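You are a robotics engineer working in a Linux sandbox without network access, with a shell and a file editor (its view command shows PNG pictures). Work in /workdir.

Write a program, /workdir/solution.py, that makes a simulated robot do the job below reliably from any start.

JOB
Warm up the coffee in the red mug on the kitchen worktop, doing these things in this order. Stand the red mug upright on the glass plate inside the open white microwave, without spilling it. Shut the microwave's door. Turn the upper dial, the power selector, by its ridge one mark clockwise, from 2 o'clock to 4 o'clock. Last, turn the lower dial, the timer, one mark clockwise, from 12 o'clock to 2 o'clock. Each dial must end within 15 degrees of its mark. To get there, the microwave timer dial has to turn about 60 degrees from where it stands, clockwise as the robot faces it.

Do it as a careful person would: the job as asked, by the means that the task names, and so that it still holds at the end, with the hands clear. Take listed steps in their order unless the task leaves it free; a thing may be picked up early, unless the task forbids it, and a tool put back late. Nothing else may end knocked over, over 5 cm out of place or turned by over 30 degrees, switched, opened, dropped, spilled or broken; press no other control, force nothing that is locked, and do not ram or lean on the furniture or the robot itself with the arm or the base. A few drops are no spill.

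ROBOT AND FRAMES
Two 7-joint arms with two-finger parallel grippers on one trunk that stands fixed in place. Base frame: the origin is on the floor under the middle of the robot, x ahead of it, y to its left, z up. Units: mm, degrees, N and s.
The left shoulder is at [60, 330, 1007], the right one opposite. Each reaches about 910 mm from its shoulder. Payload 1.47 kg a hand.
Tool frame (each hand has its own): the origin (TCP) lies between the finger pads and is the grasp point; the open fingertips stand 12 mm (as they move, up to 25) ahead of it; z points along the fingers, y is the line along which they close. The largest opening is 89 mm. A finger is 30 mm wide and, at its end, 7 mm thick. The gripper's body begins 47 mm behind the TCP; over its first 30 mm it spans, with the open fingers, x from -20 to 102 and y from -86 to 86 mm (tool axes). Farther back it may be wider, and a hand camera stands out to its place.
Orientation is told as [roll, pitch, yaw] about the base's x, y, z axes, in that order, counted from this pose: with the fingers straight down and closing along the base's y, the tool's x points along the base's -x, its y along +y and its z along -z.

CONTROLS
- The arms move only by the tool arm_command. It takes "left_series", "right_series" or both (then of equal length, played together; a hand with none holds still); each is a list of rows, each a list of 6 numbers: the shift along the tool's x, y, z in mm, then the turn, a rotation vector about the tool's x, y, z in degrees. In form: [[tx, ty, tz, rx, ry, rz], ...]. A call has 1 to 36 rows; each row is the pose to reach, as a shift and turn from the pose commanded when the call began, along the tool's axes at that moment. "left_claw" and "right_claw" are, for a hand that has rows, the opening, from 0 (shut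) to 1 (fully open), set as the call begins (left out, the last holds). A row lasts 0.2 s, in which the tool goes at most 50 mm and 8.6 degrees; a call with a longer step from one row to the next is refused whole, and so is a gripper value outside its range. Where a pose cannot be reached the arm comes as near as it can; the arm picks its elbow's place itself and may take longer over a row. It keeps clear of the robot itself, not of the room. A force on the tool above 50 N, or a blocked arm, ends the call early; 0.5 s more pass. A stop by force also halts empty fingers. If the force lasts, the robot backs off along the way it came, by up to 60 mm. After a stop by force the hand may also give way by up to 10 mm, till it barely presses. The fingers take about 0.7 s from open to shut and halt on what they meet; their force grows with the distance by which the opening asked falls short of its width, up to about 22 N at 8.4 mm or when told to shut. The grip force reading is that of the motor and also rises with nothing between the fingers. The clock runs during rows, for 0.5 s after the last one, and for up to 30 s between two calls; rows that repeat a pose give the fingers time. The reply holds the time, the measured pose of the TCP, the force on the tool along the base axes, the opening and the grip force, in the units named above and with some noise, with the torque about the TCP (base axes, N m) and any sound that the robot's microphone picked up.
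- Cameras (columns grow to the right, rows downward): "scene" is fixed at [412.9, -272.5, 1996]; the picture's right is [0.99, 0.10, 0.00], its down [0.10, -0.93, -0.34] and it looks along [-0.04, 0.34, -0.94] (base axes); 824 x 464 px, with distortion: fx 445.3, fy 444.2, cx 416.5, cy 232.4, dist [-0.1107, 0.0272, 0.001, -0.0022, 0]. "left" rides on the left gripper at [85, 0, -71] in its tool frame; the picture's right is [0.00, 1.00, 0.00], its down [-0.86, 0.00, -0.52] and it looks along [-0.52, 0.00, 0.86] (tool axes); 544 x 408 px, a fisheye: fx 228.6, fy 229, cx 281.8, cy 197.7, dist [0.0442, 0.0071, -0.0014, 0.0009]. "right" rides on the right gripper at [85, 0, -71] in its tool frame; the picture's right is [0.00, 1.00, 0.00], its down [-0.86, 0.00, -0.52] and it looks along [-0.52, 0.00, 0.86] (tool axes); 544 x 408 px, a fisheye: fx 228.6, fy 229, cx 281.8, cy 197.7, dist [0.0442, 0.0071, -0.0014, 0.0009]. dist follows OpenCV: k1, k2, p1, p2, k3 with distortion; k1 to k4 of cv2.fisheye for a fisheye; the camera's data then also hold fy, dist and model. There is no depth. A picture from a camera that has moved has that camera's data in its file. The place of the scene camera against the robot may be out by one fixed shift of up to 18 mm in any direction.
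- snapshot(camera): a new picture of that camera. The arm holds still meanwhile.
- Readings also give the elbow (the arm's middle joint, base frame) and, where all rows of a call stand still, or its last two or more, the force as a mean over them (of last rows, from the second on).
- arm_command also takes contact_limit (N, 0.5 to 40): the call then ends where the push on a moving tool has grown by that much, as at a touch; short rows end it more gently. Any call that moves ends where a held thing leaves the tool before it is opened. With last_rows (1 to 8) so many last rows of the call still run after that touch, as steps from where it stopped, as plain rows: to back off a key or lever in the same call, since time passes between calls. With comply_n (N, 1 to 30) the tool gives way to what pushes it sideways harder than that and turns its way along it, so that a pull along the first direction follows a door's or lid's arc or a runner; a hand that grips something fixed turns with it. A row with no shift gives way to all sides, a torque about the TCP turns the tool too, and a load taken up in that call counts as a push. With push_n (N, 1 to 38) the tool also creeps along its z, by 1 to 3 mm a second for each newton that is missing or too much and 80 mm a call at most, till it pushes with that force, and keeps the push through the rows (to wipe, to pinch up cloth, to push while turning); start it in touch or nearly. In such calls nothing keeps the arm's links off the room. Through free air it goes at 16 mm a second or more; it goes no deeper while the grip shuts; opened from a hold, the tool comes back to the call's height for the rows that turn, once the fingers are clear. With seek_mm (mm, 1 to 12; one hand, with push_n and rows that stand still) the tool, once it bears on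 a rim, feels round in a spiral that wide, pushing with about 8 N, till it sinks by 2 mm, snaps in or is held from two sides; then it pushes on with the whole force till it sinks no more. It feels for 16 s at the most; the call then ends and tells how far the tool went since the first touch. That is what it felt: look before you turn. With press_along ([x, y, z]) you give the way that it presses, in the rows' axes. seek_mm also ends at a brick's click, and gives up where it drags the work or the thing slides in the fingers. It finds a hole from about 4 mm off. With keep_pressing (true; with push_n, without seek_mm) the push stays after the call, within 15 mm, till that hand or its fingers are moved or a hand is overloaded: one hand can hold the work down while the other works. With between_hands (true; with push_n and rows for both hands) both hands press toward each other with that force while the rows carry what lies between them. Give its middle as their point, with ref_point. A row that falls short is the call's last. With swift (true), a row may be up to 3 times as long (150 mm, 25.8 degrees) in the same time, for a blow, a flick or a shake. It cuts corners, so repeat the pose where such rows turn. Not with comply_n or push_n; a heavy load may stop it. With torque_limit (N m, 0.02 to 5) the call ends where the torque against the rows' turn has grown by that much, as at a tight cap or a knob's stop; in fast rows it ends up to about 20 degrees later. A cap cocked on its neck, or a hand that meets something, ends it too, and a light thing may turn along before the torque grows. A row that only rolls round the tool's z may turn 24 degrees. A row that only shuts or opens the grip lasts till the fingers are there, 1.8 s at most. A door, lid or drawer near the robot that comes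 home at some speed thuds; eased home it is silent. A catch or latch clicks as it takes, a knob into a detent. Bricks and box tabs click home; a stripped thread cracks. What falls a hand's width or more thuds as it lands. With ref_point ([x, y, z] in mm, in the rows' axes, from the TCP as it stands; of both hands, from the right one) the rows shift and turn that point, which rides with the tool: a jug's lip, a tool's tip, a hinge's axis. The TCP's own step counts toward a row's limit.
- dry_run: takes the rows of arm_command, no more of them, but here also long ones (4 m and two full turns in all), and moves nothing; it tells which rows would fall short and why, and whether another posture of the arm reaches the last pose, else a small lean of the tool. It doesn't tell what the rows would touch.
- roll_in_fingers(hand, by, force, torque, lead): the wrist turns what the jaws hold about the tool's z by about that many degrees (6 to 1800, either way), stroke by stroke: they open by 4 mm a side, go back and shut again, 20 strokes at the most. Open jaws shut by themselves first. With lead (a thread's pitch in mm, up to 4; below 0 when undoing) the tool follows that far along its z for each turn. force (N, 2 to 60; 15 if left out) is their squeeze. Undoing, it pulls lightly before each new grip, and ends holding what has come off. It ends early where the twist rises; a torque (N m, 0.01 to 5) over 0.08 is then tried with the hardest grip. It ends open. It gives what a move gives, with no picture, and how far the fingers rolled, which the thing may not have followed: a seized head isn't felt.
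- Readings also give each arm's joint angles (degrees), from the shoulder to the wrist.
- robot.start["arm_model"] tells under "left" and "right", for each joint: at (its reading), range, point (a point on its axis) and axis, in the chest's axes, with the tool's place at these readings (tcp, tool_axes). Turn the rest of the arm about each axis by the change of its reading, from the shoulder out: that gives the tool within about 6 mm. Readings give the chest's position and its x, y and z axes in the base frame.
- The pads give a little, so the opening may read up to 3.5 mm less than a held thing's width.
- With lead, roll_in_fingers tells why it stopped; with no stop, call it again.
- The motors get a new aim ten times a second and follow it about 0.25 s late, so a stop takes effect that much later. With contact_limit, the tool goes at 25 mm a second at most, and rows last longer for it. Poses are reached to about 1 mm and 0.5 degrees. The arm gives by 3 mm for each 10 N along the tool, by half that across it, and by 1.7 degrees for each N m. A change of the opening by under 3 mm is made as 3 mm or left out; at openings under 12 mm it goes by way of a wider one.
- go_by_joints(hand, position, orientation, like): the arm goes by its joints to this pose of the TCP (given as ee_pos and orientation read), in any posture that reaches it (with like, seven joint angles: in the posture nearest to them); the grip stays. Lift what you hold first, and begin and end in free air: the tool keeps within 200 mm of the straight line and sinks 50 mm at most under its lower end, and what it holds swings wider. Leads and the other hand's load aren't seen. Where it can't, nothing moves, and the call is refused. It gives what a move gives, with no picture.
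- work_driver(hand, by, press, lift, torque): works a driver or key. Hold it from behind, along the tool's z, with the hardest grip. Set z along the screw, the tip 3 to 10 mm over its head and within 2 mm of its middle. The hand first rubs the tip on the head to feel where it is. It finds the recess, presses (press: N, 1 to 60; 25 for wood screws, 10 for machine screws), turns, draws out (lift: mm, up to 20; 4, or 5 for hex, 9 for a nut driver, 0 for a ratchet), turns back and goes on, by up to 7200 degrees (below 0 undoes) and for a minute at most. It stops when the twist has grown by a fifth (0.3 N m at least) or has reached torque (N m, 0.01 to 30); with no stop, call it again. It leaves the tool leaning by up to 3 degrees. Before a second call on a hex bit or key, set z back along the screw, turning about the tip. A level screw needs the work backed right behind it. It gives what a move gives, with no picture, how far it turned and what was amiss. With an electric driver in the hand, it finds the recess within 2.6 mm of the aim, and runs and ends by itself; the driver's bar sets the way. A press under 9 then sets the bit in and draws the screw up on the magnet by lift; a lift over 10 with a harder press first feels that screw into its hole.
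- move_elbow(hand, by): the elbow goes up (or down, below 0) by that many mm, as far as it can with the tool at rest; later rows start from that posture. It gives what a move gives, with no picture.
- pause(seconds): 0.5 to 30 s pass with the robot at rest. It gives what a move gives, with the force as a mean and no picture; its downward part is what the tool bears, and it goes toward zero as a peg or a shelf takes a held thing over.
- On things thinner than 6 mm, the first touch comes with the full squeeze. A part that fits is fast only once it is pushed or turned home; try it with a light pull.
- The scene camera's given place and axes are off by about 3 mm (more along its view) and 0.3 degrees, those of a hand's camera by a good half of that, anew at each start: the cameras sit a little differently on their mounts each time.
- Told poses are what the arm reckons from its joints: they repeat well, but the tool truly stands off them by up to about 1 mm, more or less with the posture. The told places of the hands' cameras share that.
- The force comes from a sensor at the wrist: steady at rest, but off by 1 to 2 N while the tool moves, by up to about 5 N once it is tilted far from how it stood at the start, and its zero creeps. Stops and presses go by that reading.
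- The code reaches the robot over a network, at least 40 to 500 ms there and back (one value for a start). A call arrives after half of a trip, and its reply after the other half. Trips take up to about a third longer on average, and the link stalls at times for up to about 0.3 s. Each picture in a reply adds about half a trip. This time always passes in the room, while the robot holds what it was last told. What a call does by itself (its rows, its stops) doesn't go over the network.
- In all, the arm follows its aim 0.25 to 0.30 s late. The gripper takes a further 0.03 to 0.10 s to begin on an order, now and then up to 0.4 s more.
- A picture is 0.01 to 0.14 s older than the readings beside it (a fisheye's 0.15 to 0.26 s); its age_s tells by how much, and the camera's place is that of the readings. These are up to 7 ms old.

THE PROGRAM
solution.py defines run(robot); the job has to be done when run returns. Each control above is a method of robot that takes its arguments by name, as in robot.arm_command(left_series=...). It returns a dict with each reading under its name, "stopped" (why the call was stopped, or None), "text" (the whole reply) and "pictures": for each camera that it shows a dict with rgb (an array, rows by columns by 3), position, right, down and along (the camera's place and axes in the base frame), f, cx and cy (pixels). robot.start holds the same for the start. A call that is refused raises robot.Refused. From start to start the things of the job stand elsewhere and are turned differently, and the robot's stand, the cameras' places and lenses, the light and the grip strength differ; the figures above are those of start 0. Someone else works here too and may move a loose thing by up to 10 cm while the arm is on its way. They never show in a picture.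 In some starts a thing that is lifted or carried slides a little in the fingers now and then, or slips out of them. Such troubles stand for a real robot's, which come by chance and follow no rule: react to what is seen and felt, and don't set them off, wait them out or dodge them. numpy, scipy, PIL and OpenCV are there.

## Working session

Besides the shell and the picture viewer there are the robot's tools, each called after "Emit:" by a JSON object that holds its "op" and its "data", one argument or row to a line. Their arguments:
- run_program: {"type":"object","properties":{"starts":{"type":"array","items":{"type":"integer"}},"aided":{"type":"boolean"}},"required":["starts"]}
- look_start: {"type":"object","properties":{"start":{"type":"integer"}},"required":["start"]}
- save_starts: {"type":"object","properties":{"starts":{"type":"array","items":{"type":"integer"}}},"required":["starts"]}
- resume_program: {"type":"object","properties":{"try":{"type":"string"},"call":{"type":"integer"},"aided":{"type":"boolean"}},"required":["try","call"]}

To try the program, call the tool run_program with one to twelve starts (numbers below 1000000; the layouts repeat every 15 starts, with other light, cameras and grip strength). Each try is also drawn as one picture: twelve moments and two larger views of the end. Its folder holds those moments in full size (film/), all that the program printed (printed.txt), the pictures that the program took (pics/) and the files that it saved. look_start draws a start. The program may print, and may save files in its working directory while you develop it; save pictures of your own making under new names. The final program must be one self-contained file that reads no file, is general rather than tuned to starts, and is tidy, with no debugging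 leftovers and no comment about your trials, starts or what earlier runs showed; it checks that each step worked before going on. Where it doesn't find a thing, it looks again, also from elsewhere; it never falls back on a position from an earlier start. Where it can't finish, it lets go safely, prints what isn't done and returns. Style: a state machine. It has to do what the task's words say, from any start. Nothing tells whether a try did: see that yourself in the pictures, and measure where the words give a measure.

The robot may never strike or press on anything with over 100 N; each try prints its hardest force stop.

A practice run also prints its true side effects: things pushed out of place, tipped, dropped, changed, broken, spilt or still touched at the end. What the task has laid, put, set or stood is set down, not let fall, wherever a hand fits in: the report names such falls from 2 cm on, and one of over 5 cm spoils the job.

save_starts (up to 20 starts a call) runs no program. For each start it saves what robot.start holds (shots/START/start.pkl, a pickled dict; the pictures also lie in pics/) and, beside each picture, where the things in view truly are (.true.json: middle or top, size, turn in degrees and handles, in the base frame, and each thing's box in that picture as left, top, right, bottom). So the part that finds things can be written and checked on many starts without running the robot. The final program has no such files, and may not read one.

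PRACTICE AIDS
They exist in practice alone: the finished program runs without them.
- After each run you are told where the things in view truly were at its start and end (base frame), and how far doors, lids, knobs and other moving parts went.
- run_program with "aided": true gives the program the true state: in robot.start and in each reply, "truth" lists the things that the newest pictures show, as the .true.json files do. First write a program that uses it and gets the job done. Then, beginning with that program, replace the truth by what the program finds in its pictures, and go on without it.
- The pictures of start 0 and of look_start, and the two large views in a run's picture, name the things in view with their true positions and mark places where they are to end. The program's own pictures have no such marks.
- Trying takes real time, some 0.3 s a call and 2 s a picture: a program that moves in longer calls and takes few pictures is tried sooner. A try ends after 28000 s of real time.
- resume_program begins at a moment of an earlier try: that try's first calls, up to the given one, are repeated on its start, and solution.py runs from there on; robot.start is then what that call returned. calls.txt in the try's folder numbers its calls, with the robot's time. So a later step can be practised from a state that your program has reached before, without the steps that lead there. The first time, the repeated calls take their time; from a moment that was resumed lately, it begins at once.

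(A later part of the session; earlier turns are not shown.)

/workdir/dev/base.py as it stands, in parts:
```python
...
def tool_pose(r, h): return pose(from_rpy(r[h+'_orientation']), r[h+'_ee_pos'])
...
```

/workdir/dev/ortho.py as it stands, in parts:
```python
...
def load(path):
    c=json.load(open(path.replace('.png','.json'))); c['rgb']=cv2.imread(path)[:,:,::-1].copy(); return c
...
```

Emit:
{"op": "run_program", "data": {
  "starts": [1,2,4,5,6,7,8],
  "aided": true
}}

```text
start 1: the program ran to its end; ended at 309 s after 130 calls; force stops 0; side effects: none; picture: runs/006_start1/film.png
truly, at the start (base frame, mm): mug middle [447.0, -512.0, 957.0], turned 137.0 degrees; microwave plate top [733.0, -23.0, 902.0], turned -90.0 degrees; microwave door middle [382.0, 144.0, 991.0], turned to 90.0 degrees (shut 0.0, open 100.0); microwave power dial middle [540.0, -244.0, 1044.0], turned to 60.0 degrees (shut 0.0, open 180.0); microwave timer dial middle [540.0, -244.0, 947.0], turned to 0.0 degrees (shut 0.0, open 300.0); tea towel middle [692.0, -70.0, 1123.0], its own corners [[806.0, 97.0, 1121.0], [801.0, 95.0, 1123.0], [802.0, 88.0, 1124.0], [802.0, 83.0, 1126.0]], 27% lying open; pod lid middle [639.0, -550.0, 1148.0], turned to -0.0 degrees (shut 0.0, open 85.0)
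truly, at the end (base frame, mm): mug middle [739.0, -26.0, 949.0], turned -3.0 degrees; microwave door middle [568.0, -14.0, 991.0], turned to -0.0 degrees (shut 0.0, open 100.0); microwave power dial middle [540.0, -244.0, 1044.0], turned to 119.9 degrees (shut 0.0, open 180.0); microwave timer dial middle [540.0, -244.0, 947.0], turned to 57.8 degrees (shut 0.0, open 300.0); tea towel middle [692.0, -70.0, 1123.0], its own corners [[806.0, 97.0, 1121.0], [801.0, 95.0, 1123.0], [802.0, 88.0, 1124.0], [802.0, 83.0, 1126.0]], 27% lying open; microwave turntable middle [733.0, -23.0, 898.0], turned to 365.3 degrees (shut 0.0, open 90.0); pod lid middle [639.0, -550.0, 1148.0], turned to -0.0 degrees (shut 0.0, open 85.0); pod coffee maker middle [730.0, -550.0, 1036.0], turned -90.0 degrees
truly, parts that move: microwave door turns from 0 (shut) to 100 (open) degrees: 90 at the start, -0 to 90 on the way, -0 at the end; microwave power dial turns from 0 (shut) to 180 (open) degrees: 60 at the start, 60 to 119.9 on the way, 119.9 at the end; microwave timer dial turns from 0 (shut) to 300 (open) degrees: 0 at the start, 0 to 59.8 on the way, 57.8 at the end; pod lid turns from 0 (shut) to 85 (open) degrees: -0 at the start, -0 to -0 on the way, -0 at the end; coffee maker power button slides from 0 (shut) to 3 (open) mm: -0 at the start, -0 to -0 on the way, -0 at the end; brew button slides from 0 (shut) to 3 (open) mm: -0 at the start, -0 to -0 on the way, -0 at the end; top drawer slides from 0 (shut) to 455 (open) mm: 0 at the start, 0 to 0 on the way, 0 at the end; second drawer slides from 0 (shut) to 455 (open) mm: 0 at the start, 0 to 0 on the way, 0 at the end
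0.0 find_microwave
25.0 choose
25.0 ready_mug
readying_move ['right', 0, 0]
down True [0.1 0.2 0.6]
79.5 choose
79.5 load_mug
loading_move ['right', -48, -8, 165]
down True [0.2 0.  1.3]
141.9 choose
141.9 shut_door
door False [-5.2 -0.2  0.8]
200.8 set_power
power right True -0.756482767327384
279.2 set_timer
timer right True -1.0564827673273385
308.9 clear_hands
cpu 24

start 2: the program ran to its end; ended at 266 s after 121 calls; force stops 0; side effects: none; picture: runs/006_start2/film.png
truly, at the start (base frame, mm): mug middle [525.0, -424.0, 957.0], turned 153.0 degrees; microwave plate top [834.0, 227.0, 902.0], turned -90.0 degrees; microwave door middle [482.0, 394.0, 991.0], turned to 90.0 degrees (shut 0.0, open 100.0); microwave power dial middle [640.0, 6.0, 1044.0], turned to 60.0 degrees (shut 0.0, open 180.0); microwave timer dial middle [640.0, 6.0, 947.0], turned to 0.0 degrees (shut 0.0, open 300.0); pod lid middle [739.0, -300.0, 1148.0], turned to -0.0 degrees (shut 0.0, open 85.0)
truly, at the end (base frame, mm): mug middle [839.0, 229.0, 949.0], turned -7.0 degrees; microwave door middle [668.0, 236.0, 991.0], turned to -0.0 degrees (shut 0.0, open 100.0); microwave power dial middle [640.0, 6.0, 1044.0], turned to 120.0 degrees (shut 0.0, open 180.0); microwave timer dial middle [640.0, 6.0, 947.0], turned to 58.1 degrees (shut 0.0, open 300.0); tea towel middle [792.0, 180.0, 1123.0], its own corners [[906.0, 347.0, 1121.0], [901.0, 345.0, 1123.0], [902.0, 338.0, 1124.0], [902.0, 333.0, 1126.0]], 27% lying open; microwave turntable middle [834.0, 227.0, 898.0], turned to 343.2 degrees (shut 0.0, open 90.0); pod lid middle [739.0, -300.0, 1148.0], turned to -0.0 degrees (shut 0.0, open 85.0); pod coffee maker middle [830.0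, -300.0, 1036.0], turned -90.0 degrees
truly, parts that move: microwave door turns from 0 (shut) to 100 (open) degrees: 90 at the start, -0 to 90 on the way, -0 at the end; microwave power dial turns from 0 (shut) to 180 (open) degrees: 60 at the start, 60 to 120 on the way, 120 at the end; microwave timer dial turns from 0 (shut) to 300 (open) degrees: 0 at the start, 0 to 59.9 on the way, 58.1 at the end; pod lid turns from 0 (shut) to 85 (open) degrees: -0 at the start, -0 to -0 on the way, -0 at the end; brew button slides from 0 (shut) to 3 (open) mm: -0 at the start, -0 to -0 on the way, -0 at the end; top drawer slides from 0 (shut) to 455 (open) mm: 0 at the start, 0 to 0 on the way, 0 at the end; second drawer slides from 0 (shut) to 455 (open) mm: 0 at the start, 0 to 0 on the way, 0 at the end; microwave turntable turns from 0 (shut) to 90 (open) degrees: 0 at the start, 0 to 343.2 on the way, 343.2 at the end
0.0 find_microwave
19.3 choose
19.3 ready_mug
readying_move ['right', 180, 0]
down True [ 0.4  0.5 -0.4]
70.4 choose
70.4 load_mug
loading_move ['left', 10, 10, 165]
down True [0.8 0.2 1. ]
137.5 choose
137.5 shut_door
door False [-5.   0.1 -0.2]
173.8 set_power
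power right True -1.0564827673273385
241.9 set_timer
timer right True -1.1564827673273612
265.6 clear_hands
cpu 27

start 4: the program ran to its end; ended at 284 s after 123 calls; force stops 0; side effects: none; picture: runs/006_start4/film.png
truly, at the start (base frame, mm): mug middle [595.0, -233.0, 957.0], turned 159.0 degrees; microwave plate top [884.0, 277.0, 902.0], turned -90.0 degrees; microwave door middle [532.0, 444.0, 991.0], turned to 90.0 degrees (shut 0.0, open 100.0); microwave power dial middle [690.0, 56.0, 1044.0], turned to 60.0 degrees (shut 0.0, open 180.0); microwave timer dial middle [690.0, 56.0, 947.0], turned to 0.0 degrees (shut 0.0, open 300.0)
truly, at the end (base frame, mm): mug middle [887.0, 282.0, 949.0], turned 30.0 degrees; microwave door middle [718.0, 286.0, 991.0], turned to -0.0 degrees (shut 0.0, open 100.0); microwave power dial middle [690.0, 56.0, 1044.0], turned to 120.2 degrees (shut 0.0, open 180.0); microwave timer dial middle [690.0, 56.0, 947.0], turned to 57.8 degrees (shut 0.0, open 300.0); tea towel middle [842.0, 230.0, 1123.0], its own corners [[956.0, 396.0, 1121.0], [951.0, 395.0, 1123.0], [952.0, 388.0, 1124.0], [952.0, 383.0, 1126.0]], 27% lying open; microwave turntable middle [884.0, 277.0, 898.0], turned to 380.5 degrees (shut 0.0, open 90.0); pod lid middle [789.0, -250.0, 1148.0], turned to -0.0 degrees (shut 0.0, open 85.0); pod coffee maker middle [880.0, -250.0, 1036.0], turned -90.0 degrees; coffee maker power button middle [886.0, -218.0, 1114.0], slid to -0.0 (shut 0.0, open 3.0)
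truly, parts that move: microwave door turns from 0 (shut) to 100 (open) degrees: 90 at the start, -0 to 90 on the way, -0 at the end; microwave power dial turns from 0 (shut) to 180 (open) degrees: 60 at the start, 59.9 to 120.2 on the way, 120.2 at the end; microwave timer dial turns from 0 (shut) to 300 (open) degrees: 0 at the start, 0 to 59.9 on the way, 57.8 at the end; pod lid turns from 0 (shut) to 85 (open) degrees: -0 at the start, -0 to -0 on the way, -0 at the end; brew button slides from 0 (shut) to 3 (open) mm: -0 at the start, -0 to -0 on the way, -0 at the end; top drawer slides from 0 (shut) to 455 (open) mm: 0 at the start, 0 to 0 on the way, 0 at the end; second drawer slides from 0 (shut) to 455 (open) mm: 0 at the start, 0 to 0 on the way, 0 at the end; microwave turntable turns from 0 (shut) to 90 (open) degrees: 0 at the start, 0 to 380.5 on the way, 380.5 at the end
0.0 find_microwave
21.3 choose
21.3 ready_mug
readying_move ['right', 180, 0]
down True [0.2 0.7 2.1]
76.4 choose
76.4 load_mug
loading_move ['left', 10, 10, 165]
down True [0.5 0.4 5.4]
146.9 choose
146.9 shut_door
door False [-4.7  0.3  0.9]
185.9 set_power
power right True -0.8564827673274067
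257.4 set_timer
timer right True -0.9564827673273157
284.1 clear_hands
cpu 29

start 5: the program ran to its end; ended at 211 s after 95 calls; force stops 0; side effects: none; picture: runs/006_start5/film.png
truly, at the start (base frame, mm): mug middle [459.0, -333.0, 957.0], turned -62.0 degrees; microwave plate top [734.0, 227.0, 902.0], turned -90.0 degrees; microwave door middle [382.0, 394.0, 991.0], turned to 90.0 degrees (shut 0.0, open 100.0); microwave power dial middle [540.0, 6.0, 1044.0], turned to 60.0 degrees (shut 0.0, open 180.0); microwave timer dial middle [540.0, 6.0, 947.0], turned to 0.0 degrees (shut 0.0, open 300.0); tea towel middle [692.0, 180.0, 1123.0], its own corners [[806.0, 347.0, 1121.0], [801.0, 345.0, 1123.0], [802.0, 338.0, 1124.0], [802.0, 333.0, 1126.0]], 27% lying open; pod lid middle [639.0, -300.0, 1148.0], turned to -0.0 degrees (shut 0.0, open 85.0)
truly, at the end (base frame, mm): mug middle [735.0, 221.0, 949.0], turned -40.0 degrees; microwave door middle [568.0, 236.0, 991.0], turned to -0.0 degrees (shut 0.0, open 100.0); microwave power dial middle [540.0, 6.0, 1044.0], turned to 120.0 degrees (shut 0.0, open 180.0); microwave timer dial middle [540.0, 6.0, 947.0], turned to 57.9 degrees (shut 0.0, open 300.0); tea towel middle [692.0, 180.0, 1123.0], its own corners [[806.0, 347.0, 1121.0], [801.0, 345.0, 1123.0], [802.0, 338.0, 1124.0], [802.0, 333.0, 1126.0]], 27% lying open; microwave turntable middle [734.0, 227.0, 898.0], turned to 336.3 degrees (shut 0.0, open 90.0); pod lid middle [639.0, -300.0, 1148.0], turned to -0.0 degrees (shut 0.0, open 85.0); pod coffee maker middle [730.0, -300.0, 1036.0], turned -90.0 degrees
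truly, parts that move: microwave door turns from 0 (shut) to 100 (open) degrees: 90 at the start, -0 to 90 on the way, -0 at the end; microwave power dial turns from 0 (shut) to 180 (open) degrees: 60 at the start, 59.9 to 120 on the way, 120 at the end; microwave timer dial turns from 0 (shut) to 300 (open) degrees: 0 at the start, 0 to 59.7 on the way, 57.9 at the end; pod lid turns from 0 (shut) to 85 (open) degrees: -0 at the start, -0 to -0 on the way, -0 at the end; coffee maker power button slides from 0 (shut) to 3 (open) mm: -0 at the start, -0 to -0 on the way, -0 at the end; brew button slides from 0 (shut) to 3 (open) mm: -0 at the start, -0 to -0 on the way, -0 at the end; top drawer slides from 0 (shut) to 455 (open) mm: 0 at the start, 0 to 0 on the way, 0 at the end; second drawer slides from 0 (shut) to 455 (open) mm: 0 at the start, 0 to 0 on the way, 0 at the end
0.0 find_microwave
20.1 choose
20.1 load_mug
loading_move ['left', -30, 10, 165]
down True [-0.2  0.4  2.3]
81.0 choose
81.0 shut_door
door False [-5.  -0.3 -0.6]
117.9 set_power
power right True -0.6564827673273612
187.1 set_timer
timer right True -0.6564827673273612
210.4 clear_hands
cpu 13

start 6: the program ran to its end; ended at 301 s after 120 calls; force stops 0; side effects: none; picture: runs/006_start6/film.png
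truly, at the start (base frame, mm): mug middle [625.0, -376.0, 957.0], turned 72.0 degrees; microwave plate top [934.0, 227.0, 902.0], turned -90.0 degrees; microwave door middle [582.0, 394.0, 991.0], turned to 90.0 degrees (shut 0.0, open 100.0); microwave power dial middle [740.0, 6.0, 1044.0], turned to 60.0 degrees (shut 0.0, open 180.0); microwave timer dial middle [740.0, 6.0, 947.0], turned to 0.0 degrees (shut 0.0, open 300.0)
truly, at the end (base frame, mm): mug middle [936.0, 232.0, 949.0], turned 50.0 degrees; microwave door middle [768.0, 236.0, 991.0], turned to -0.0 degrees (shut 0.0, open 100.0); microwave power dial middle [740.0, 6.0, 1044.0], turned to 120.2 degrees (shut 0.0, open 180.0); microwave timer dial middle [740.0, 6.0, 947.0], turned to 58.1 degrees (shut 0.0, open 300.0); tea towel middle [892.0, 180.0, 1123.0], its own corners [[1006.0, 346.0, 1121.0], [1001.0, 345.0, 1123.0], [1002.0, 338.0, 1124.0], [1002.0, 333.0, 1126.0]], 27% lying open; microwave turntable middle [934.0, 227.0, 898.0], turned to 399.7 degrees (shut 0.0, open 90.0); pod lid middle [839.0, -300.0, 1148.0], turned to -0.0 degrees (shut 0.0, open 85.0); pod coffee maker middle [930.0, -300.0, 1036.0], turned -90.0 degrees
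truly, parts that move: microwave door turns from 0 (shut) to 100 (open) degrees: 90 at the start, -0 to 90 on the way, -0 at the end; microwave power dial turns from 0 (shut) to 180 (open) degrees: 60 at the start, 59.8 to 120.2 on the way, 120.2 at the end; microwave timer dial turns from 0 (shut) to 300 (open) degrees: 0 at the start, 0 to 60.2 on the way, 58.1 at the end; pod lid turns from 0 (shut) to 85 (open) degrees: -0 at the start, -0 to -0 on the way, -0 at the end; top drawer slides from 0 (shut) to 455 (open) mm: 0 at the start, 0 to 0 on the way, 0 at the end; second drawer slides from 0 (shut) to 455 (open) mm: 0 at the start, 0 to 0 on the way, 0 at the end; microwave turntable turns from 0 (shut) to 90 (open) degrees: 0 at the start, 0 to 399.7 on the way, 399.7 at the end; coffee maker power button slides from 0 (shut) to 3 (open) mm: -0 at the start, -0 to -0 on the way, -0 at the end
0.0 find_microwave
24.1 choose
24.1 ready_mug
readying_move ['right', 180, 0]
down True [ 0.  -0.2 -0.2]
84.2 choose
84.2 load_mug
loading_move ['left', 10, 10, 165]
down True [-0.2 -0.3  4.3]
168.3 choose
168.3 shut_door
door False [-5.   0.4  0.7]
209.4 set_power
power right True -0.6564827673273612
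272.0 set_timer
timer right True -0.8564827673274067
300.0 clear_hands
cpu 35

start 7: the program ran to its end; ended at 302 s after 121 calls; force stops 0; side effects: none; picture: runs/006_start7/film.png
truly, at the start (base frame, mm): mug middle [536.0, -348.0, 957.0], turned 88.0 degrees; microwave plate top [834.0, 227.0, 902.0], turned -90.0 degrees; microwave door middle [482.0, 394.0, 991.0], turned to 90.0 degrees (shut 0.0, open 100.0); microwave power dial middle [640.0, 6.0, 1044.0], turned to 60.0 degrees (shut 0.0, open 180.0); microwave timer dial middle [640.0, 6.0, 947.0], turned to 0.0 degrees (shut 0.0, open 300.0)
truly, at the end (base frame, mm): mug middle [835.0, 232.0, 949.0], turned 49.0 degrees; microwave door middle [668.0, 236.0, 991.0], turned to -0.0 degrees (shut 0.0, open 100.0); microwave power dial middle [640.0, 6.0, 1044.0], turned to 120.1 degrees (shut 0.0, open 180.0); microwave timer dial middle [640.0, 6.0, 947.0], turned to 57.9 degrees (shut 0.0, open 300.0); tea towel middle [792.0, 180.0, 1123.0], its own corners [[906.0, 347.0, 1121.0], [901.0, 345.0, 1123.0], [902.0, 338.0, 1124.0], [902.0, 333.0, 1126.0]], 27% lying open; microwave turntable middle [834.0, 227.0, 898.0], turned to 398.7 degrees (shut 0.0, open 90.0); pod lid middle [739.0, -300.0, 1148.0], turned to -0.0 degrees (shut 0.0, open 85.0); pod coffee maker middle [830.0, -300.0, 1036.0], turned -90.0 degrees
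truly, parts that move: microwave door turns from 0 (shut) to 100 (open) degrees: 90 at the start, -0 to 90 on the way, -0 at the end; microwave power dial turns from 0 (shut) to 180 (open) degrees: 60 at the start, 59.7 to 120.1 on the way, 120.1 at the end; microwave timer dial turns from 0 (shut) to 300 (open) degrees: 0 at the start, 0 to 60.2 on the way, 57.9 at the end; pod lid turns from 0 (shut) to 85 (open) degrees: -0 at the start, -0 to -0 on the way, -0 at the end; brew button slides from 0 (shut) to 3 (open) mm: -0 at the start, -0 to -0 on the way, -0 at the end; top drawer slides from 0 (shut) to 455 (open) mm: 0 at the start, 0 to 0 on the way, 0 at the end; second drawer slides from 0 (shut) to 455 (open) mm: 0 at the start, 0 to 0 on the way, 0 at the end; microwave turntable turns from 0 (shut) to 90 (open) degrees: 0 at the start, 0 to 398.7 on the way, 398.7 at the end
0.0 find_microwave
21.9 choose
21.9 ready_mug
readying_move ['right', 180, 0]
down True [ 0.6 -0.3  0.2]
80.2 choose
80.2 load_mug
loading_move ['left', 10, 10, 165]
down True [0.5 0.3 0.5]
159.5 choose
159.5 shut_door
door False [-5.   0.2  0.2]
199.9 set_power
power right True -0.756482767327384
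272.9 set_timer
timer right True -0.756482767327384
301.4 clear_hands
cpu 29

start 8: the program ran to its end; ended at 269 s after 121 calls; force stops 0; side effects: none; picture: runs/006_start8/film.png
truly, at the start (base frame, mm): mug middle [509.0, -346.0, 957.0], turned 85.0 degrees; microwave plate top [834.0, 227.0, 902.0], turned -90.0 degrees; microwave door middle [482.0, 394.0, 991.0], turned to 90.0 degrees (shut 0.0, open 100.0); microwave power dial middle [640.0, 6.0, 1044.0], turned to 60.0 degrees (shut 0.0, open 180.0); microwave timer dial middle [640.0, 6.0, 947.0], turned to 0.0 degrees (shut 0.0, open 300.0)
truly, at the end (base frame, mm): mug middle [839.0, 231.0, 949.0], turned 15.0 degrees; microwave door middle [668.0, 236.0, 991.0], turned to -0.0 degrees (shut 0.0, open 100.0); microwave power dial middle [640.0, 6.0, 1044.0], turned to 119.7 degrees (shut 0.0, open 180.0); microwave timer dial middle [640.0, 6.0, 947.0], turned to 58.0 degrees (shut 0.0, open 300.0); tea towel middle [792.0, 180.0, 1123.0], its own corners [[906.0, 347.0, 1121.0], [901.0, 345.0, 1123.0], [902.0, 338.0, 1124.0], [902.0, 333.0, 1126.0]], 27% lying open; microwave turntable middle [834.0, 227.0, 898.0], turned to 365.3 degrees (shut 0.0, open 90.0); pod lid middle [739.0, -300.0, 1148.0], turned to -0.0 degrees (shut 0.0, open 85.0); pod coffee maker middle [830.0, -300.0, 1036.0], turned -90.0 degrees
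truly, parts that move: microwave door turns from 0 (shut) to 100 (open) degrees: 90 at the start, -0 to 90 on the way, -0 at the end; microwave power dial turns from 0 (shut) to 180 (open) degrees: 60 at the start, 60 to 119.8 on the way, 119.7 at the end; microwave timer dial turns from 0 (shut) to 300 (open) degrees: 0 at the start, 0 to 60 on the way, 58 at the end; pod lid turns from 0 (shut) to 85 (open) degrees: -0 at the start, -0 to -0 on the way, -0 at the end; brew button slides from 0 (shut) to 3 (open) mm: -0 at the start, -0 to -0 on the way, -0 at the end; top drawer slides from 0 (shut) to 455 (open) mm: 0 at the start, 0 to 0 on the way, 0 at the end; second drawer slides from 0 (shut) to 455 (open) mm: 0 at the start, 0 to 0 on the way, 0 at the end; microwave turntable turns from 0 (shut) to 90 (open) degrees: 0 at the start, 0 to 365.3 on the way, 365.3 at the end
0.0 find_microwave
21.7 choose
21.7 ready_mug
readying_move ['right', 180, 0]
down True [0.1 0.  0.6]
72.4 choose
72.4 load_mug
loading_move ['left', 10, 10, 165]
down True [0.5 0.7 0.3]
141.3 choose
141.3 shut_door
door False [-4.9  1.1 -0.1]
177.9 set_power
power right True -1.3564827673274067
244.1 set_timer
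timer right True -1.4564827673273157
269.0 clear_hands
cpu 28
```

```bash
cd /workdir && cat > dev/inhand.py <<'E'
import sys,pickle,numpy as np
from base import *
for run in sys.argv[1:]:
    print(run)
    for i,s in enumerate(pickle.load(open(f'/workdir/runs/{run}/shots.pkl','rb'))):
        if s['tag'] in('ready_mug','load_mug'):
            h=s['camera']; r=s['reading']
            for t in s['truth']:
                if t['name']=='mug' and np.linalg.norm(np.array(t['centre'])-r[h+'_ee_pos'])<60:
                    T=tool_pose(r,h); y=np.radians(t['yaw']); c=np.array(t['centre'])-19*np.array([np.cos(y),np.sin(y),0])
                    print(' ',i,s['tag'],h,'w',r[h+'_width'],'tcp z',r[h+'_ee_pos'][2],'centre-tcp',(c-T[:3,3]).round(1),'tilt',t['tilt'],t['foot_top_z'],'F',r[h+'_wrist_force'])
E
cd dev; python3 inhand.py 006_start4 006_start5 006_start6 006_start1; grep -h "contact_limit': 2.5" -A1 ../runs/006_start[456]/log.txt | sed -e 's/ q=\[[^]]*\]//g' -e "s/_series//" | cut -c1-220
```

```text
006_start4
  7 ready_mug right w 88.8 tcp z 982.2 centre-tcp [ -0.2  -0.3 -25.2] tilt 0 [910.0, 1005.0] F [0.0, 0.2, 0.5]
  8 ready_mug right w 77.3 tcp z 995.1 centre-tcp [  0.   -0.1 -25.1] tilt 0 [923.0, 1018.0] F [0.8, -0.1, -3.1]
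  9 ready_mug right w 77.3 tcp z 995.4 centre-tcp [ -0.    0.1 -24.4] tilt 0 [923.0, 1018.0] F [0.0, 0.4, -3.5]
  10 ready_mug right w 88.8 tcp z 985.1 centre-tcp [ -1.9   0.1 -28.1] tilt 0 [910.0, 1005.0] F [0.2, 0.3, 0.3]
  14 load_mug left w 88.8 tcp z 952.4 centre-tcp [-0.1 -0.5  4.6] tilt 0 [910.0, 1005.0] F [-0.2, 0.6, -0.2]
  15 load_mug left w 75.9 tcp z 963.9 centre-tcp [-0.2 -0.2  5.1] tilt 0 [921.0, 1016.0] F [-0.2, 0.5, -4.3]
  16 load_mug left w 76.4 tcp z 955.9 centre-tcp [-0.3 -0.4  0.1] tilt 0 [908.0, 1004.0] F [0.1, 0.6, -4.1]
  17 load_mug left w 76.4 tcp z 956.2 centre-tcp [ 0.5  0.2 -0.2] tilt 0 [908.0, 1004.0] F [0.2, 0.6, -4.3]
  18 load_mug left w 88.8 tcp z 949.4 centre-tcp [-0.2 -0.7 -0.4] tilt 0 [902.0, 997.0] F [0.4, 0.5, -0.3]
006_start5
  7 load_mug left w 88.8 tcp z 952.3 centre-tcp [0.6 0.2 4.7] tilt 0 [910.0, 1005.0] F [1.2, -1.3, 0.2]
  8 load_mug left w 77.3 tcp z 963.6 centre-tcp [1.2 0.1 5.4] tilt 0 [921.0, 1016.0] F [1.6, -0.7, -3.4]
  9 load_mug left w 76.4 tcp z 956.5 centre-tcp [0.4 0.9 3.5] tilt 1 [911.0, 1008.0] F [1.3, -0.2, -4.5]
  10 load_mug left w 76.4 tcp z 956.0 centre-tcp [0.7 0.3 4. ] tilt 1 [911.0, 1008.0] F [1.5, 0.4, -4.3]
  11 load_mug left w 88.8 tcp z 946.4 centre-tcp [0.  0.2 2.6] tilt 0 [902.0, 997.0] F [1.2, -0.1, -0.7]
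006_start6
  7 ready_mug right w 88.7 tcp z 982.3 centre-tcp [  0.1   0.  -25.3] tilt 0 [910.0, 1005.0] F [0.5, -0.4, -0.2]
  8 ready_mug right w 77.1 tcp z 994.6 centre-tcp [  0.1   0.2 -25.6] tilt 1 [921.0, 1017.0] F [0.4, -0.5, -3.8]
  9 ready_mug right w 77.1 tcp z 995.8 centre-tcp [ -0.1  -0.  -24.8] tilt 0 [923.0, 1018.0] F [0.0, -0.3, -3.5]
  10 ready_mug right w 88.7 tcp z 982.8 centre-tcp [  0.3  -0.5 -25.8] tilt 0 [910.0, 1005.0] F [0.3, -0.2, 0.0]
  14 load_mug left w 88.7 tcp z 952.4 centre-tcp [0.2 0.2 4.6] tilt 0 [910.0, 1005.0] F [-0.3, 0.3, -0.2]
  15 load_mug left w 76.0 tcp z 963.6 centre-tcp [ 0.4 -0.8  5.4] tilt 0 [921.0, 1016.0] F [-0.2, 0.1, -3.9]
  16 load_mug left w 76.4 tcp z 958.4 centre-tcp [ 0.3 -1.2  1.6] tilt 1 [912.0, 1009.0] F [-0.3, 0.2, -4.0]
  17 load_mug left w 76.4 tcp z 955.8 centre-tcp [ 0.1 -0.6  2.2] tilt 1 [909.0, 1006.0] F [-0.1, 0.1, -3.9]
  18 load_mug left w 88.7 tcp z 949.1 centre-tcp [ 0.1 -0.8 -0.1] tilt 0 [902.0, 997.0] F [0.2, 0.1, -0.2]
006_start1
  7 ready_mug right w 88.8 tcp z 983.3 centre-tcp [  0.3   0.1 -26.3] tilt 0 [910.0, 1005.0] F [-0.1, 0.0, 0.1]
  8 ready_mug right w 77.3 tcp z 994.5 centre-tcp [ -1.1   0.1 -26.5] tilt 0 [921.0, 1016.0] F [0.0, -0.1, -3.7]
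  9 ready_mug right w 77.3 tcp z 995.2 centre-tcp [ -0.2   0.7 -26.2] tilt 0 [921.0, 1017.0] F [0.0, 0.0, -3.6]
  10 ready_mug right w 88.8 tcp z 983.6 centre-tcp [ -0.8   0.9 -26.6] tilt 0 [910.0, 1005.0] F [0.0, -0.1, 0.2]
  14 load_mug right w 88.8 tcp z 952.3 centre-tcp [-0.1  0.3  4.7] tilt 0 [910.0, 1005.0] F [0.0, 0.4, 0.6]
  15 load_mug right w 75.8 tcp z 963.6 centre-tcp [-0.1 -1.4  4.4] tilt 0 [921.0, 1016.0] F [0.1, 0.0, -3.5]
  16 load_mug right w 75.8 tcp z 955.0 centre-tcp [ 0.4 -0.7  5. ] tilt 0 [912.0, 1007.0] F [0.1, -0.1, -3.4]
  17 load_mug right w 75.8 tcp z 956.5 centre-tcp [ 1.1 -1.   4.5] tilt 0 [913.0, 1008.0] F [0.1, -0.2, -3.7]
  18 load_mug right w 88.4 tcp z 945.3 centre-tcp [ 0.4 -1.2  3.7] tilt 0 [902.0, 997.0] F [0.0, -0.2, 0.4]
32 ready_mug t=69.2 arm_c right {'right': 14, 'contact_limit': 2.5} p=[584.2, -147.3, 985.1] F=[0.3, 0.3, -2.0] M=[0.0, -0.02, -0.01] w=77.3 STOP stopped in row 9 (right hand): the force on the tool changed by as much as
33 ready_mug t=71.0 arm_c right {'right': 5, 'right_claw': 1.0} p=[584.2, -147.4, 985.0] F=[0.2, 0.0, 0.1] M=[0.01, 0.02, 0.0] w=88.8
--
64 load_mug t=137.1 arm_c left {'left': 14, 'contact_limit': 2.5} p=[869.5, 277.4, 949.4] F=[0.6, 0.3, -2.3] M=[-0.05, -0.08, -0.07] w=76.4 STOP stopped in row 8 (left hand): the force on the tool changed by as much as w
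65 load_mug t=139.0 arm_c left {'left': 5, 'left_claw': 1.0} p=[869.5, 277.4, 949.3] F=[0.2, 0.5, -0.2] M=[-0.07, -0.01, -0.09] w=88.8
--
36 load_mug t=71.7 arm_c left {'left': 14, 'contact_limit': 2.5} p=[718.8, 227.4, 946.3] F=[1.2, -0.4, -3.7] M=[0.03, -0.13, 0.1] w=76.4 STOP stopped in row 9 (left hand): the force on the tool changed by as much as was 
37 load_mug t=73.5 arm_c left {'left': 5, 'left_claw': 1.0} p=[718.8, 227.4, 946.3] F=[0.9, -0.1, -0.8] M=[0.02, -0.09, 0.02] w=88.8
--
32 ready_mug t=75.8 arm_c right {'right': 14, 'contact_limit': 2.5} p=[634.0, -198.2, 982.8] F=[1.2, -0.1, -2.0] M=[-0.01, 0.13, 0.02] w=77.1 STOP stopped in row 11 (right hand): the force on the tool changed by as much 
33 ready_mug t=77.9 arm_c right {'right': 5, 'right_claw': 1.0} p=[634.0, -198.2, 982.7] F=[0.2, -0.2, 0.1] M=[0.02, 0.04, 0.01] w=88.7
--
64 load_mug t=157.6 arm_c left {'left': 14, 'contact_limit': 2.5} p=[918.8, 226.7, 948.3] F=[-0.4, 0.5, -3.1] M=[-0.03, 0.11, -0.13] w=76.4 STOP stopped in row 8 (left hand): the force on the tool changed by as much as w
65 load_mug t=159.6 arm_c left {'left': 5, 'left_claw': 1.0} p=[919.2, 226.5, 948.8] F=[0.2, 0.1, -0.3] M=[-0.02, 0.04, -0.08] w=88.7
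```

Emit:
{"op": "run_program", "data": {
  "starts": [9,10,11,12,13,14],
  "aided": true
}}

```text
start 9: the program ran to its end; ended at 342 s after 154 calls; force stops 1, the hardest at 50 N; side effects: microwave door is still touched; picture: runs/007_start9/film.png
truly, at the start (base frame, mm): mug middle [459.0, -628.0, 957.0], turned -146.0 degrees; microwave plate top [733.0, -22.0, 902.0], turned -90.0 degrees; microwave door middle [382.0, 144.0, 991.0], turned to 90.0 degrees (shut 0.0, open 100.0); microwave power dial middle [540.0, -244.0, 1044.0], turned to 60.0 degrees (shut 0.0, open 180.0); microwave timer dial middle [540.0, -244.0, 947.0], turned to 0.0 degrees (shut 0.0, open 300.0); pod lid middle [639.0, -550.0, 1148.0], turned to -0.0 degrees (shut 0.0, open 85.0); tea towel middle [692.0, -70.0, 1123.0], its own corners [[806.0, 97.0, 1121.0], [801.0, 95.0, 1123.0], [802.0, 88.0, 1124.0], [802.0, 84.0, 1126.0]], 27% lying open; coffee maker power button middle [736.0, -518.0, 1114.0], slid to -0.0 (shut 0.0, open 3.0)
truly, at the end (base frame, mm): mug middle [738.0, -20.0, 949.0], turned 12.0 degrees; microwave door middle [568.0, -14.0, 991.0], turned to -0.0 degrees (shut 0.0, open 100.0); microwave power dial middle [540.0, -244.0, 1044.0], turned to 119.9 degrees (shut 0.0, open 180.0); microwave timer dial middle [540.0, -244.0, 947.0], turned to 0.0 degrees (shut 0.0, open 300.0); tea towel middle [692.0, -70.0, 1123.0], its own corners [[806.0, 97.0, 1121.0], [801.0, 95.0, 1123.0], [802.0, 88.0, 1124.0], [802.0, 84.0, 1126.0]], 27% lying open; microwave turntable middle [733.0, -22.0, 898.0], turned to -0.0 degrees (shut 0.0, open 90.0)
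truly, parts that move: microwave door turns from 0 (shut) to 100 (open) degrees: 90 at the start, -0 to 90 on the way, -0 at the end; microwave power dial turns from 0 (shut) to 180 (open) degrees: 60 at the start, 59.9 to 119.9 on the way, 119.9 at the end; microwave timer dial turns from 0 (shut) to 300 (open) degrees: 0 at the start, 0 to 0 on the way, 0 at the end; pod lid turns from 0 (shut) to 85 (open) degrees: -0 at the start, -0 to -0 on the way, -0 at the end; coffee maker power button slides from 0 (shut) to 3 (open) mm: -0 at the start, -0 to -0 on the way, -0 at the end; top drawer slides from 0 (shut) to 455 (open) mm: 0 at the start, 0 to 0 on the way, 0 at the end; second drawer slides from 0 (shut) to 455 (open) mm: 0 at the start, 0 to 0 on the way, 0 at the end; microwave turntable turns from 0 (shut) to 90 (open) degrees: 0 at the start, 0 to 0 on the way, -0 at the end
0.0 find_microwave
25.4 choose
25.4 ready_mug
readying_move ['right', 0, 0]
down True [-0.   0.1  0.1]
81.7 choose
81.7 load_mug
loading_move ['right', -68, -8, 165]
down True [0.4 0.1 0. ]
158.2 choose
158.2 shut_door
door False [-5.2 -0.5  0.3]
210.7 set_power
power right True -0.9564827673273726
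284.1 set_timer
               ~~~~~~~~~~^^^^^^^
  File "solution.py", line 441, in begin
    return next((move for move in passed_over if self.travel(move, by_joints=True)), None)
  File "solution.py", line 441, in <genexpr>
    return next((move for move in passed_over if self.travel(move, by_joints=True)), None)
                                                 ~~~~~~~~~~~^^^^^^^^^^^^^^^^^^^^^^
  File "solution.py", line 466, in travel
    if self.take(side, way, by_joints) and self.rehearse(move, self.posture(side)) >= LEAST_ROOM:
       ~~~~~~~~~^^^^^^^^^^^^^^^^^^^^^^
  File "solution.py", line 485, in take
    raise Setback(f"the {side} arm was stopped on its way: {self.reading['stopped']}")
<run_path>.Setback: the right arm was stopped on its way: stopped (right hand): the force on the tool passed its limit at 50 N (the readings are from after the stop); the commanded pose is now the measured one

cpu 27

start 10: the program ran to its end; ended at 214 s after 95 calls; force stops 0; side effects: none; picture: runs/007_start10/film.png
truly, at the start (base frame, mm): mug middle [421.0, -379.0, 957.0], turned -36.0 degrees; microwave plate top [734.0, 227.0, 902.0], turned -90.0 degrees; microwave door middle [382.0, 394.0, 991.0], turned to 90.0 degrees (shut 0.0, open 100.0); microwave power dial middle [540.0, 6.0, 1044.0], turned to 60.0 degrees (shut 0.0, open 180.0); microwave timer dial middle [540.0, 6.0, 947.0], turned to 0.0 degrees (shut 0.0, open 300.0); pod lid middle [639.0, -300.0, 1148.0], turned to -0.0 degrees (shut 0.0, open 85.0); tea towel middle [692.0, 180.0, 1123.0], its own corners [[806.0, 347.0, 1121.0], [801.0, 345.0, 1123.0], [802.0, 338.0, 1124.0], [802.0, 333.0, 1126.0]], 27% lying open; coffee maker power button middle [736.0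, -268.0, 1114.0], slid to -0.0 (shut 0.0, open 3.0); brew button middle [736.0, -332.0, 1114.0], slid to -0.0 (shut 0.0, open 3.0)
truly, at the end (base frame, mm): mug middle [737.0, 234.0, 949.0], turned 7.0 degrees; microwave door middle [568.0, 236.0, 991.0], turned to -0.0 degrees (shut 0.0, open 100.0); microwave power dial middle [540.0, 6.0, 1044.0], turned to 119.6 degrees (shut 0.0, open 180.0); microwave timer dial middle [540.0, 6.0, 947.0], turned to 58.0 degrees (shut 0.0, open 300.0); tea towel middle [692.0, 180.0, 1123.0], its own corners [[806.0, 347.0, 1121.0], [801.0, 345.0, 1123.0], [802.0, 338.0, 1124.0], [802.0, 333.0, 1126.0]], 27% lying open; microwave turntable middle [734.0, 227.0, 898.0], turned to 341.9 degrees (shut 0.0, open 90.0); pod lid middle [639.0, -300.0, 1148.0], turned to -0.0 degrees (shut 0.0, open 85.0); pod coffee maker middle [730.0, -300.0, 1036.0], turned -90.0 degrees; coffee maker power button middle [736.0, -268.0, 1114.0], slid to -0.0 (shut 0.0, open 3.0)
truly, parts that move: microwave door turns from 0 (shut) to 100 (open) degrees: 90 at the start, -0 to 90 on the way, -0 at the end; microwave power dial turns from 0 (shut) to 180 (open) degrees: 60 at the start, 59.9 to 119.7 on the way, 119.6 at the end; microwave timer dial turns from 0 (shut) to 300 (open) degrees: 0 at the start, 0 to 59.8 on the way, 58 at the end; pod lid turns from 0 (shut) to 85 (open) degrees: -0 at the start, -0 to -0 on the way, -0 at the end; coffee maker power button slides from 0 (shut) to 3 (open) mm: -0 at the start, -0 to -0 on the way, -0 at the end; brew button slides from 0 (shut) to 3 (open) mm: -0 at the start, -0 to -0 on the way, -0 at the end; top drawer slides from 0 (shut) to 455 (open) mm: 0 at the start, 0 to 0 on the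 way, 0 at the end; second drawer slides from 0 (shut) to 455 (open) mm: 0 at the start, 0 to 0 on the way, 0 at the end
0.0 find_microwave
21.2 choose
21.2 load_mug
loading_move ['left', -50, 10, 165]
down True [0.6 0.3 4.7]
86.0 choose
86.0 shut_door
door False [-4.9 -0.1  0.1]
122.7 set_power
power right True -0.9564827673273726
190.7 set_timer
timer right True -1.256482767327384
214.2 clear_hands
cpu 15

start 11: the program ran to its end; ended at 230 s after 94 calls; force stops 0; side effects: none; picture: runs/007_start11/film.png
truly, at the start (base frame, mm): mug middle [630.0, -182.0, 957.0], turned 50.0 degrees; microwave plate top [934.0, 227.0, 902.0], turned -90.0 degrees; microwave door middle [582.0, 394.0, 991.0], turned to 90.0 degrees (shut 0.0, open 100.0); microwave power dial middle [740.0, 6.0, 1044.0], turned to 60.0 degrees (shut 0.0, open 180.0); microwave timer dial middle [740.0, 6.0, 947.0], turned to 0.0 degrees (shut 0.0, open 300.0); mug middle [746.0, -620.0, 957.0], turned -60.0 degrees
truly, at the end (base frame, mm): mug middle [906.0, 246.0, 949.0], turned 37.0 degrees; microwave door middle [768.0, 236.0, 991.0], turned to -0.0 degrees (shut 0.0, open 100.0); microwave power dial middle [740.0, 6.0, 1044.0], turned to 120.4 degrees (shut 0.0, open 180.0); microwave timer dial middle [740.0, 6.0, 947.0], turned to 57.9 degrees (shut 0.0, open 300.0); tea towel middle [892.0, 180.0, 1123.0], its own corners [[1006.0, 346.0, 1121.0], [1001.0, 345.0, 1123.0], [1002.0, 338.0, 1124.0], [1002.0, 333.0, 1126.0]], 27% lying open; microwave turntable middle [934.0, 227.0, 898.0], turned to 348.5 degrees (shut 0.0, open 90.0); pod lid middle [839.0, -300.0, 1148.0], turned to -0.0 degrees (shut 0.0, open 85.0); pod coffee maker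 middle [930.0, -300.0, 1036.0], turned -90.0 degrees; coffee maker power button middle [936.0, -268.0, 1114.0], slid to -0.0 (shut 0.0, open 3.0)
truly, parts that move: microwave door turns from 0 (shut) to 100 (open) degrees: 90 at the start, -0 to 90 on the way, -0 at the end; microwave power dial turns from 0 (shut) to 180 (open) degrees: 60 at the start, 59.7 to 120.4 on the way, 120.4 at the end; microwave timer dial turns from 0 (shut) to 300 (open) degrees: 0 at the start, 0 to 59.8 on the way, 57.9 at the end; pod lid turns from 0 (shut) to 85 (open) degrees: -0 at the start, -0 to -0 on the way, -0 at the end; coffee maker power button slides from 0 (shut) to 3 (open) mm: -0 at the start, -0 to -0 on the way, -0 at the end; top drawer slides from 0 (shut) to 455 (open) mm: 0 at the start, 0 to 0 on the way, 0 at the end; second drawer slides from 0 (shut) to 455 (open) mm: 0 at the start, 0 to 0 on the way, 0 at the end; microwave turntable turns from 0 (shut) to 90 (open) degrees: 0 at the start, 0 to 348.5 on the way, 348.5 at the end
0.0 find_microwave
38.2 choose
38.2 load_mug
loading_move ['left', 10, 10, 135]
down True [0.3 0.1 0.6]
106.7 choose
106.7 shut_door
door False [-5.  -0.  -0.4]
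142.7 set_power
power right True -0.45648276732731574
206.0 set_timer
timer right True -0.756482767327384
230.0 clear_hands
cpu 29

start 12: the program ran to its end; ended at 95 s after 37 calls; force stops 0; side effects: coffee mug is still touched; picture: runs/007_start12/film.png
truly, at the start (base frame, mm): mug middle [671.0, -288.0, 957.0], turned -92.0 degrees; microwave plate top [933.0, 228.0, 902.0], turned -90.0 degrees; microwave door middle [582.0, 394.0, 991.0], turned to 90.0 degrees (shut 0.0, open 100.0); microwave power dial middle [740.0, 7.0, 1044.0], turned to 60.0 degrees (shut 0.0, open 180.0); microwave timer dial middle [740.0, 7.0, 947.0], turned to 0.0 degrees (shut 0.0, open 300.0); mug middle [746.0, -620.0, 957.0], turned -60.0 degrees
truly, at the end (base frame, mm): mug middle [793.0, 227.0, 950.0], turned -29.0 degrees; microwave plate top [933.0, 228.0, 902.0], turned -90.0 degrees; microwave door middle [582.0, 394.0, 991.0], turned to 90.0 degrees (shut 0.0, open 100.0); microwave power dial middle [740.0, 7.0, 1044.0], turned to 60.0 degrees (shut 0.0, open 180.0); microwave timer dial middle [740.0, 7.0, 947.0], turned to 0.0 degrees (shut 0.0, open 300.0); microwave turntable middle [933.0, 228.0, 898.0], turned to 0.2 degrees (shut 0.0, open 90.0); tea towel middle [892.0, 180.0, 1123.0], its own corners [[1006.0, 347.0, 1121.0], [1001.0, 345.0, 1123.0], [1002.0, 338.0, 1124.0], [1002.0, 334.0, 1126.0]], 27% lying open
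truly, parts that move: microwave door turns from 0 (shut) to 100 (open) degrees: 90 at the start, 90 to 90 on the way, 90 at the end; microwave power dial turns from 0 (shut) to 180 (open) degrees: 60 at the start, 60 to 60 on the way, 60 at the end; microwave timer dial turns from 0 (shut) to 300 (open) degrees: 0 at the start, 0 to 0 on the way, 0 at the end; pod lid turns from 0 (shut) to 85 (open) degrees: -0 at the start, -0 to -0 on the way, -0 at the end; coffee maker power button slides from 0 (shut) to 3 (open) mm: -0 at the start, -0 to -0 on the way, -0 at the end; brew button slides from 0 (shut) to 3 (open) mm: -0 at the start, -0 to -0 on the way, -0 at the end; top drawer slides from 0 (shut) to 455 (open) mm: 0 at the start, 0 to 0 on the way, 0 at the end; second drawer slides from 0 (shut) to 455 (open) mm: 0 at the start, 0 to 0 on the way, 0 at the end
0.0 find_microwave
37.0 choose
37.0 load_mug
loading_move ['left', -63, -3, 165]
Traceback (most recent call last):
  File "solution.py", line 837, in run
    try: _run(robot)
         ~~~~^^^^^^^
  File "solution.py", line 803, in run
    Job(robot).run()
    ~~~~~~~~~~~~~~^^
  File "solution.py", line 669, in run
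    state = state()
  File "solution.py", line 749, in load_mug
    self.glide(move.side, [move["over"]], contact_limit=6)
    ~~~~~~~~~~^^^^^^^^^^^^^^^^^^^^^^^^^^^^^^^^^^^^^^^^^^^^
  File "solution.py", line 674, in glide
    raise Setback(stop)
<run_path>.Setback: stopped in row 8 (left hand): the force on the tool changed by as much as was asked; the commanded pose now lies on the row's line, as far along as the tool got

cpu 20

start 13: the program ran to its end; ended at 217 s after 93 calls; force stops 0; side effects: none; picture: runs/007_start13/film.png
truly, at the start (base frame, mm): mug middle [595.0, -191.0, 957.0], turned 29.0 degrees; microwave plate top [884.0, 277.0, 902.0], turned -90.0 degrees; microwave door middle [532.0, 444.0, 991.0], turned to 90.0 degrees (shut 0.0, open 100.0); microwave power dial middle [690.0, 56.0, 1044.0], turned to 60.0 degrees (shut 0.0, open 180.0); microwave timer dial middle [690.0, 56.0, 947.0], turned to 0.0 degrees (shut 0.0, open 300.0); mug middle [696.0, -570.0, 957.0], turned -60.0 degrees
truly, at the end (base frame, mm): mug middle [889.0, 284.0, 949.0], turned 16.0 degrees; microwave door middle [718.0, 286.0, 991.0], turned to -0.0 degrees (shut 0.0, open 100.0); microwave power dial middle [690.0, 56.0, 1044.0], turned to 120.3 degrees (shut 0.0, open 180.0); microwave timer dial middle [690.0, 56.0, 947.0], turned to 57.9 degrees (shut 0.0, open 300.0); tea towel middle [842.0, 230.0, 1123.0], its own corners [[956.0, 396.0, 1121.0], [951.0, 395.0, 1123.0], [952.0, 388.0, 1124.0], [952.0, 383.0, 1126.0]], 27% lying open; microwave turntable middle [884.0, 277.0, 898.0], turned to 343.9 degrees (shut 0.0, open 90.0); pod lid middle [789.0, -250.0, 1148.0], turned to -0.0 degrees (shut 0.0, open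 85.0); pod coffee maker middle [880.0, -250.0, 1036.0], turned -90.0 degrees
truly, parts that move: microwave door turns from 0 (shut) to 100 (open) degrees: 90 at the start, -0 to 90 on the way, -0 at the end; microwave power dial turns from 0 (shut) to 180 (open) degrees: 60 at the start, 60 to 120.3 on the way, 120.3 at the end; microwave timer dial turns from 0 (shut) to 300 (open) degrees: 0 at the start, 0 to 59.7 on the way, 57.9 at the end; pod lid turns from 0 (shut) to 85 (open) degrees: -0 at the start, -0 to -0 on the way, -0 at the end; coffee maker power button slides from 0 (shut) to 3 (open) mm: -0 at the start, -0 to -0 on the way, -0 at the end; top drawer slides from 0 (shut) to 455 (open) mm: 0 at the start, 0 to 0 on the way, 0 at the end; second drawer slides from 0 (shut) to 455 (open) mm: 0 at the start, 0 to 0 on the way, 0 at the end; microwave turntable turns from 0 (shut) to 90 (open) degrees: 0 at the start, 0 to 343.9 on the way, 343.9 at the end
0.0 find_microwave
37.0 choose
37.0 load_mug
loading_move ['left', 10, 10, 165]
down True [ 0.6 -0.2  1.2]
96.9 choose
96.9 shut_door
door False [-4.6  0.7 -0.4]
132.2 set_power
power right True -0.8564827673274067
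193.3 set_timer
timer right True -0.5564827673273385
216.9 clear_hands
cpu 15

start 14: the program ran to its end; ended at 280 s after 123 calls; force stops 0; side effects: none; picture: runs/007_start14/film.png
truly, at the start (base frame, mm): mug middle [605.0, -417.0, 957.0], turned 169.0 degrees; microwave plate top [883.0, -23.0, 902.0], turned -90.0 degrees; microwave door middle [532.0, 144.0, 991.0], turned to 90.0 degrees (shut 0.0, open 100.0); microwave power dial middle [690.0, -244.0, 1044.0], turned to 60.0 degrees (shut 0.0, open 180.0); microwave timer dial middle [690.0, -244.0, 947.0], turned to 0.0 degrees (shut 0.0, open 300.0)
truly, at the end (base frame, mm): mug middle [889.0, -26.0, 949.0], turned -15.0 degrees; microwave door middle [718.0, -14.0, 991.0], turned to -0.0 degrees (shut 0.0, open 100.0); microwave power dial middle [690.0, -244.0, 1044.0], turned to 119.8 degrees (shut 0.0, open 180.0); microwave timer dial middle [690.0, -244.0, 947.0], turned to 58.4 degrees (shut 0.0, open 300.0); tea towel middle [842.0, -70.0, 1123.0], its own corners [[956.0, 96.0, 1121.0], [951.0, 95.0, 1123.0], [952.0, 88.0, 1124.0], [952.0, 83.0, 1126.0]], 27% lying open; microwave turntable middle [883.0, -23.0, 898.0], turned to 353.1 degrees (shut 0.0, open 90.0); pod lid middle [789.0, -550.0, 1148.0], turned to -0.0 degrees (shut 0.0, open 85.0); pod coffee maker middle [880.0, -550.0, 1036.0], turned -90.0 degrees
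truly, parts that move: microwave door turns from 0 (shut) to 100 (open) degrees: 90 at the start, -0 to 90 on the way, -0 at the end; microwave power dial turns from 0 (shut) to 180 (open) degrees: 60 at the start, 59.9 to 119.8 on the way, 119.8 at the end; microwave timer dial turns from 0 (shut) to 300 (open) degrees: 0 at the start, 0 to 60.2 on the way, 58.4 at the end; pod lid turns from 0 (shut) to 85 (open) degrees: -0 at the start, -0 to -0 on the way, -0 at the end; top drawer slides from 0 (shut) to 455 (open) mm: 0 at the start, 0 to 0 on the way, 0 at the end; second drawer slides from 0 (shut) to 455 (open) mm: 0 at the start, 0 to 0 on the way, 0 at the end; kettle switch turns from 0 (shut) to 14 (open) degrees: 0 at the start, 0 to 0 on the way, 0 at the end; microwave turntable turns from 0 (shut) to 90 (open) degrees: 0 at the start, 0 to 353.1 on the way, 353.1 at the end
0.0 find_microwave
25.1 choose
25.1 ready_mug
readying_move ['right', 0, 0]
down True [-0.4  0.3  0.2]
76.8 choose
76.8 load_mug
loading_move ['right', 15, 15, 165]
down True [-0.2  0.1  0. ]
141.6 choose
141.6 shut_door
door False [-4.2  0.3  0.4]
198.2 set_power
power right True -0.9564827673273157
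255.0 set_timer
timer right True -1.1564827673273612
279.6 clear_hands
cpu 22
```

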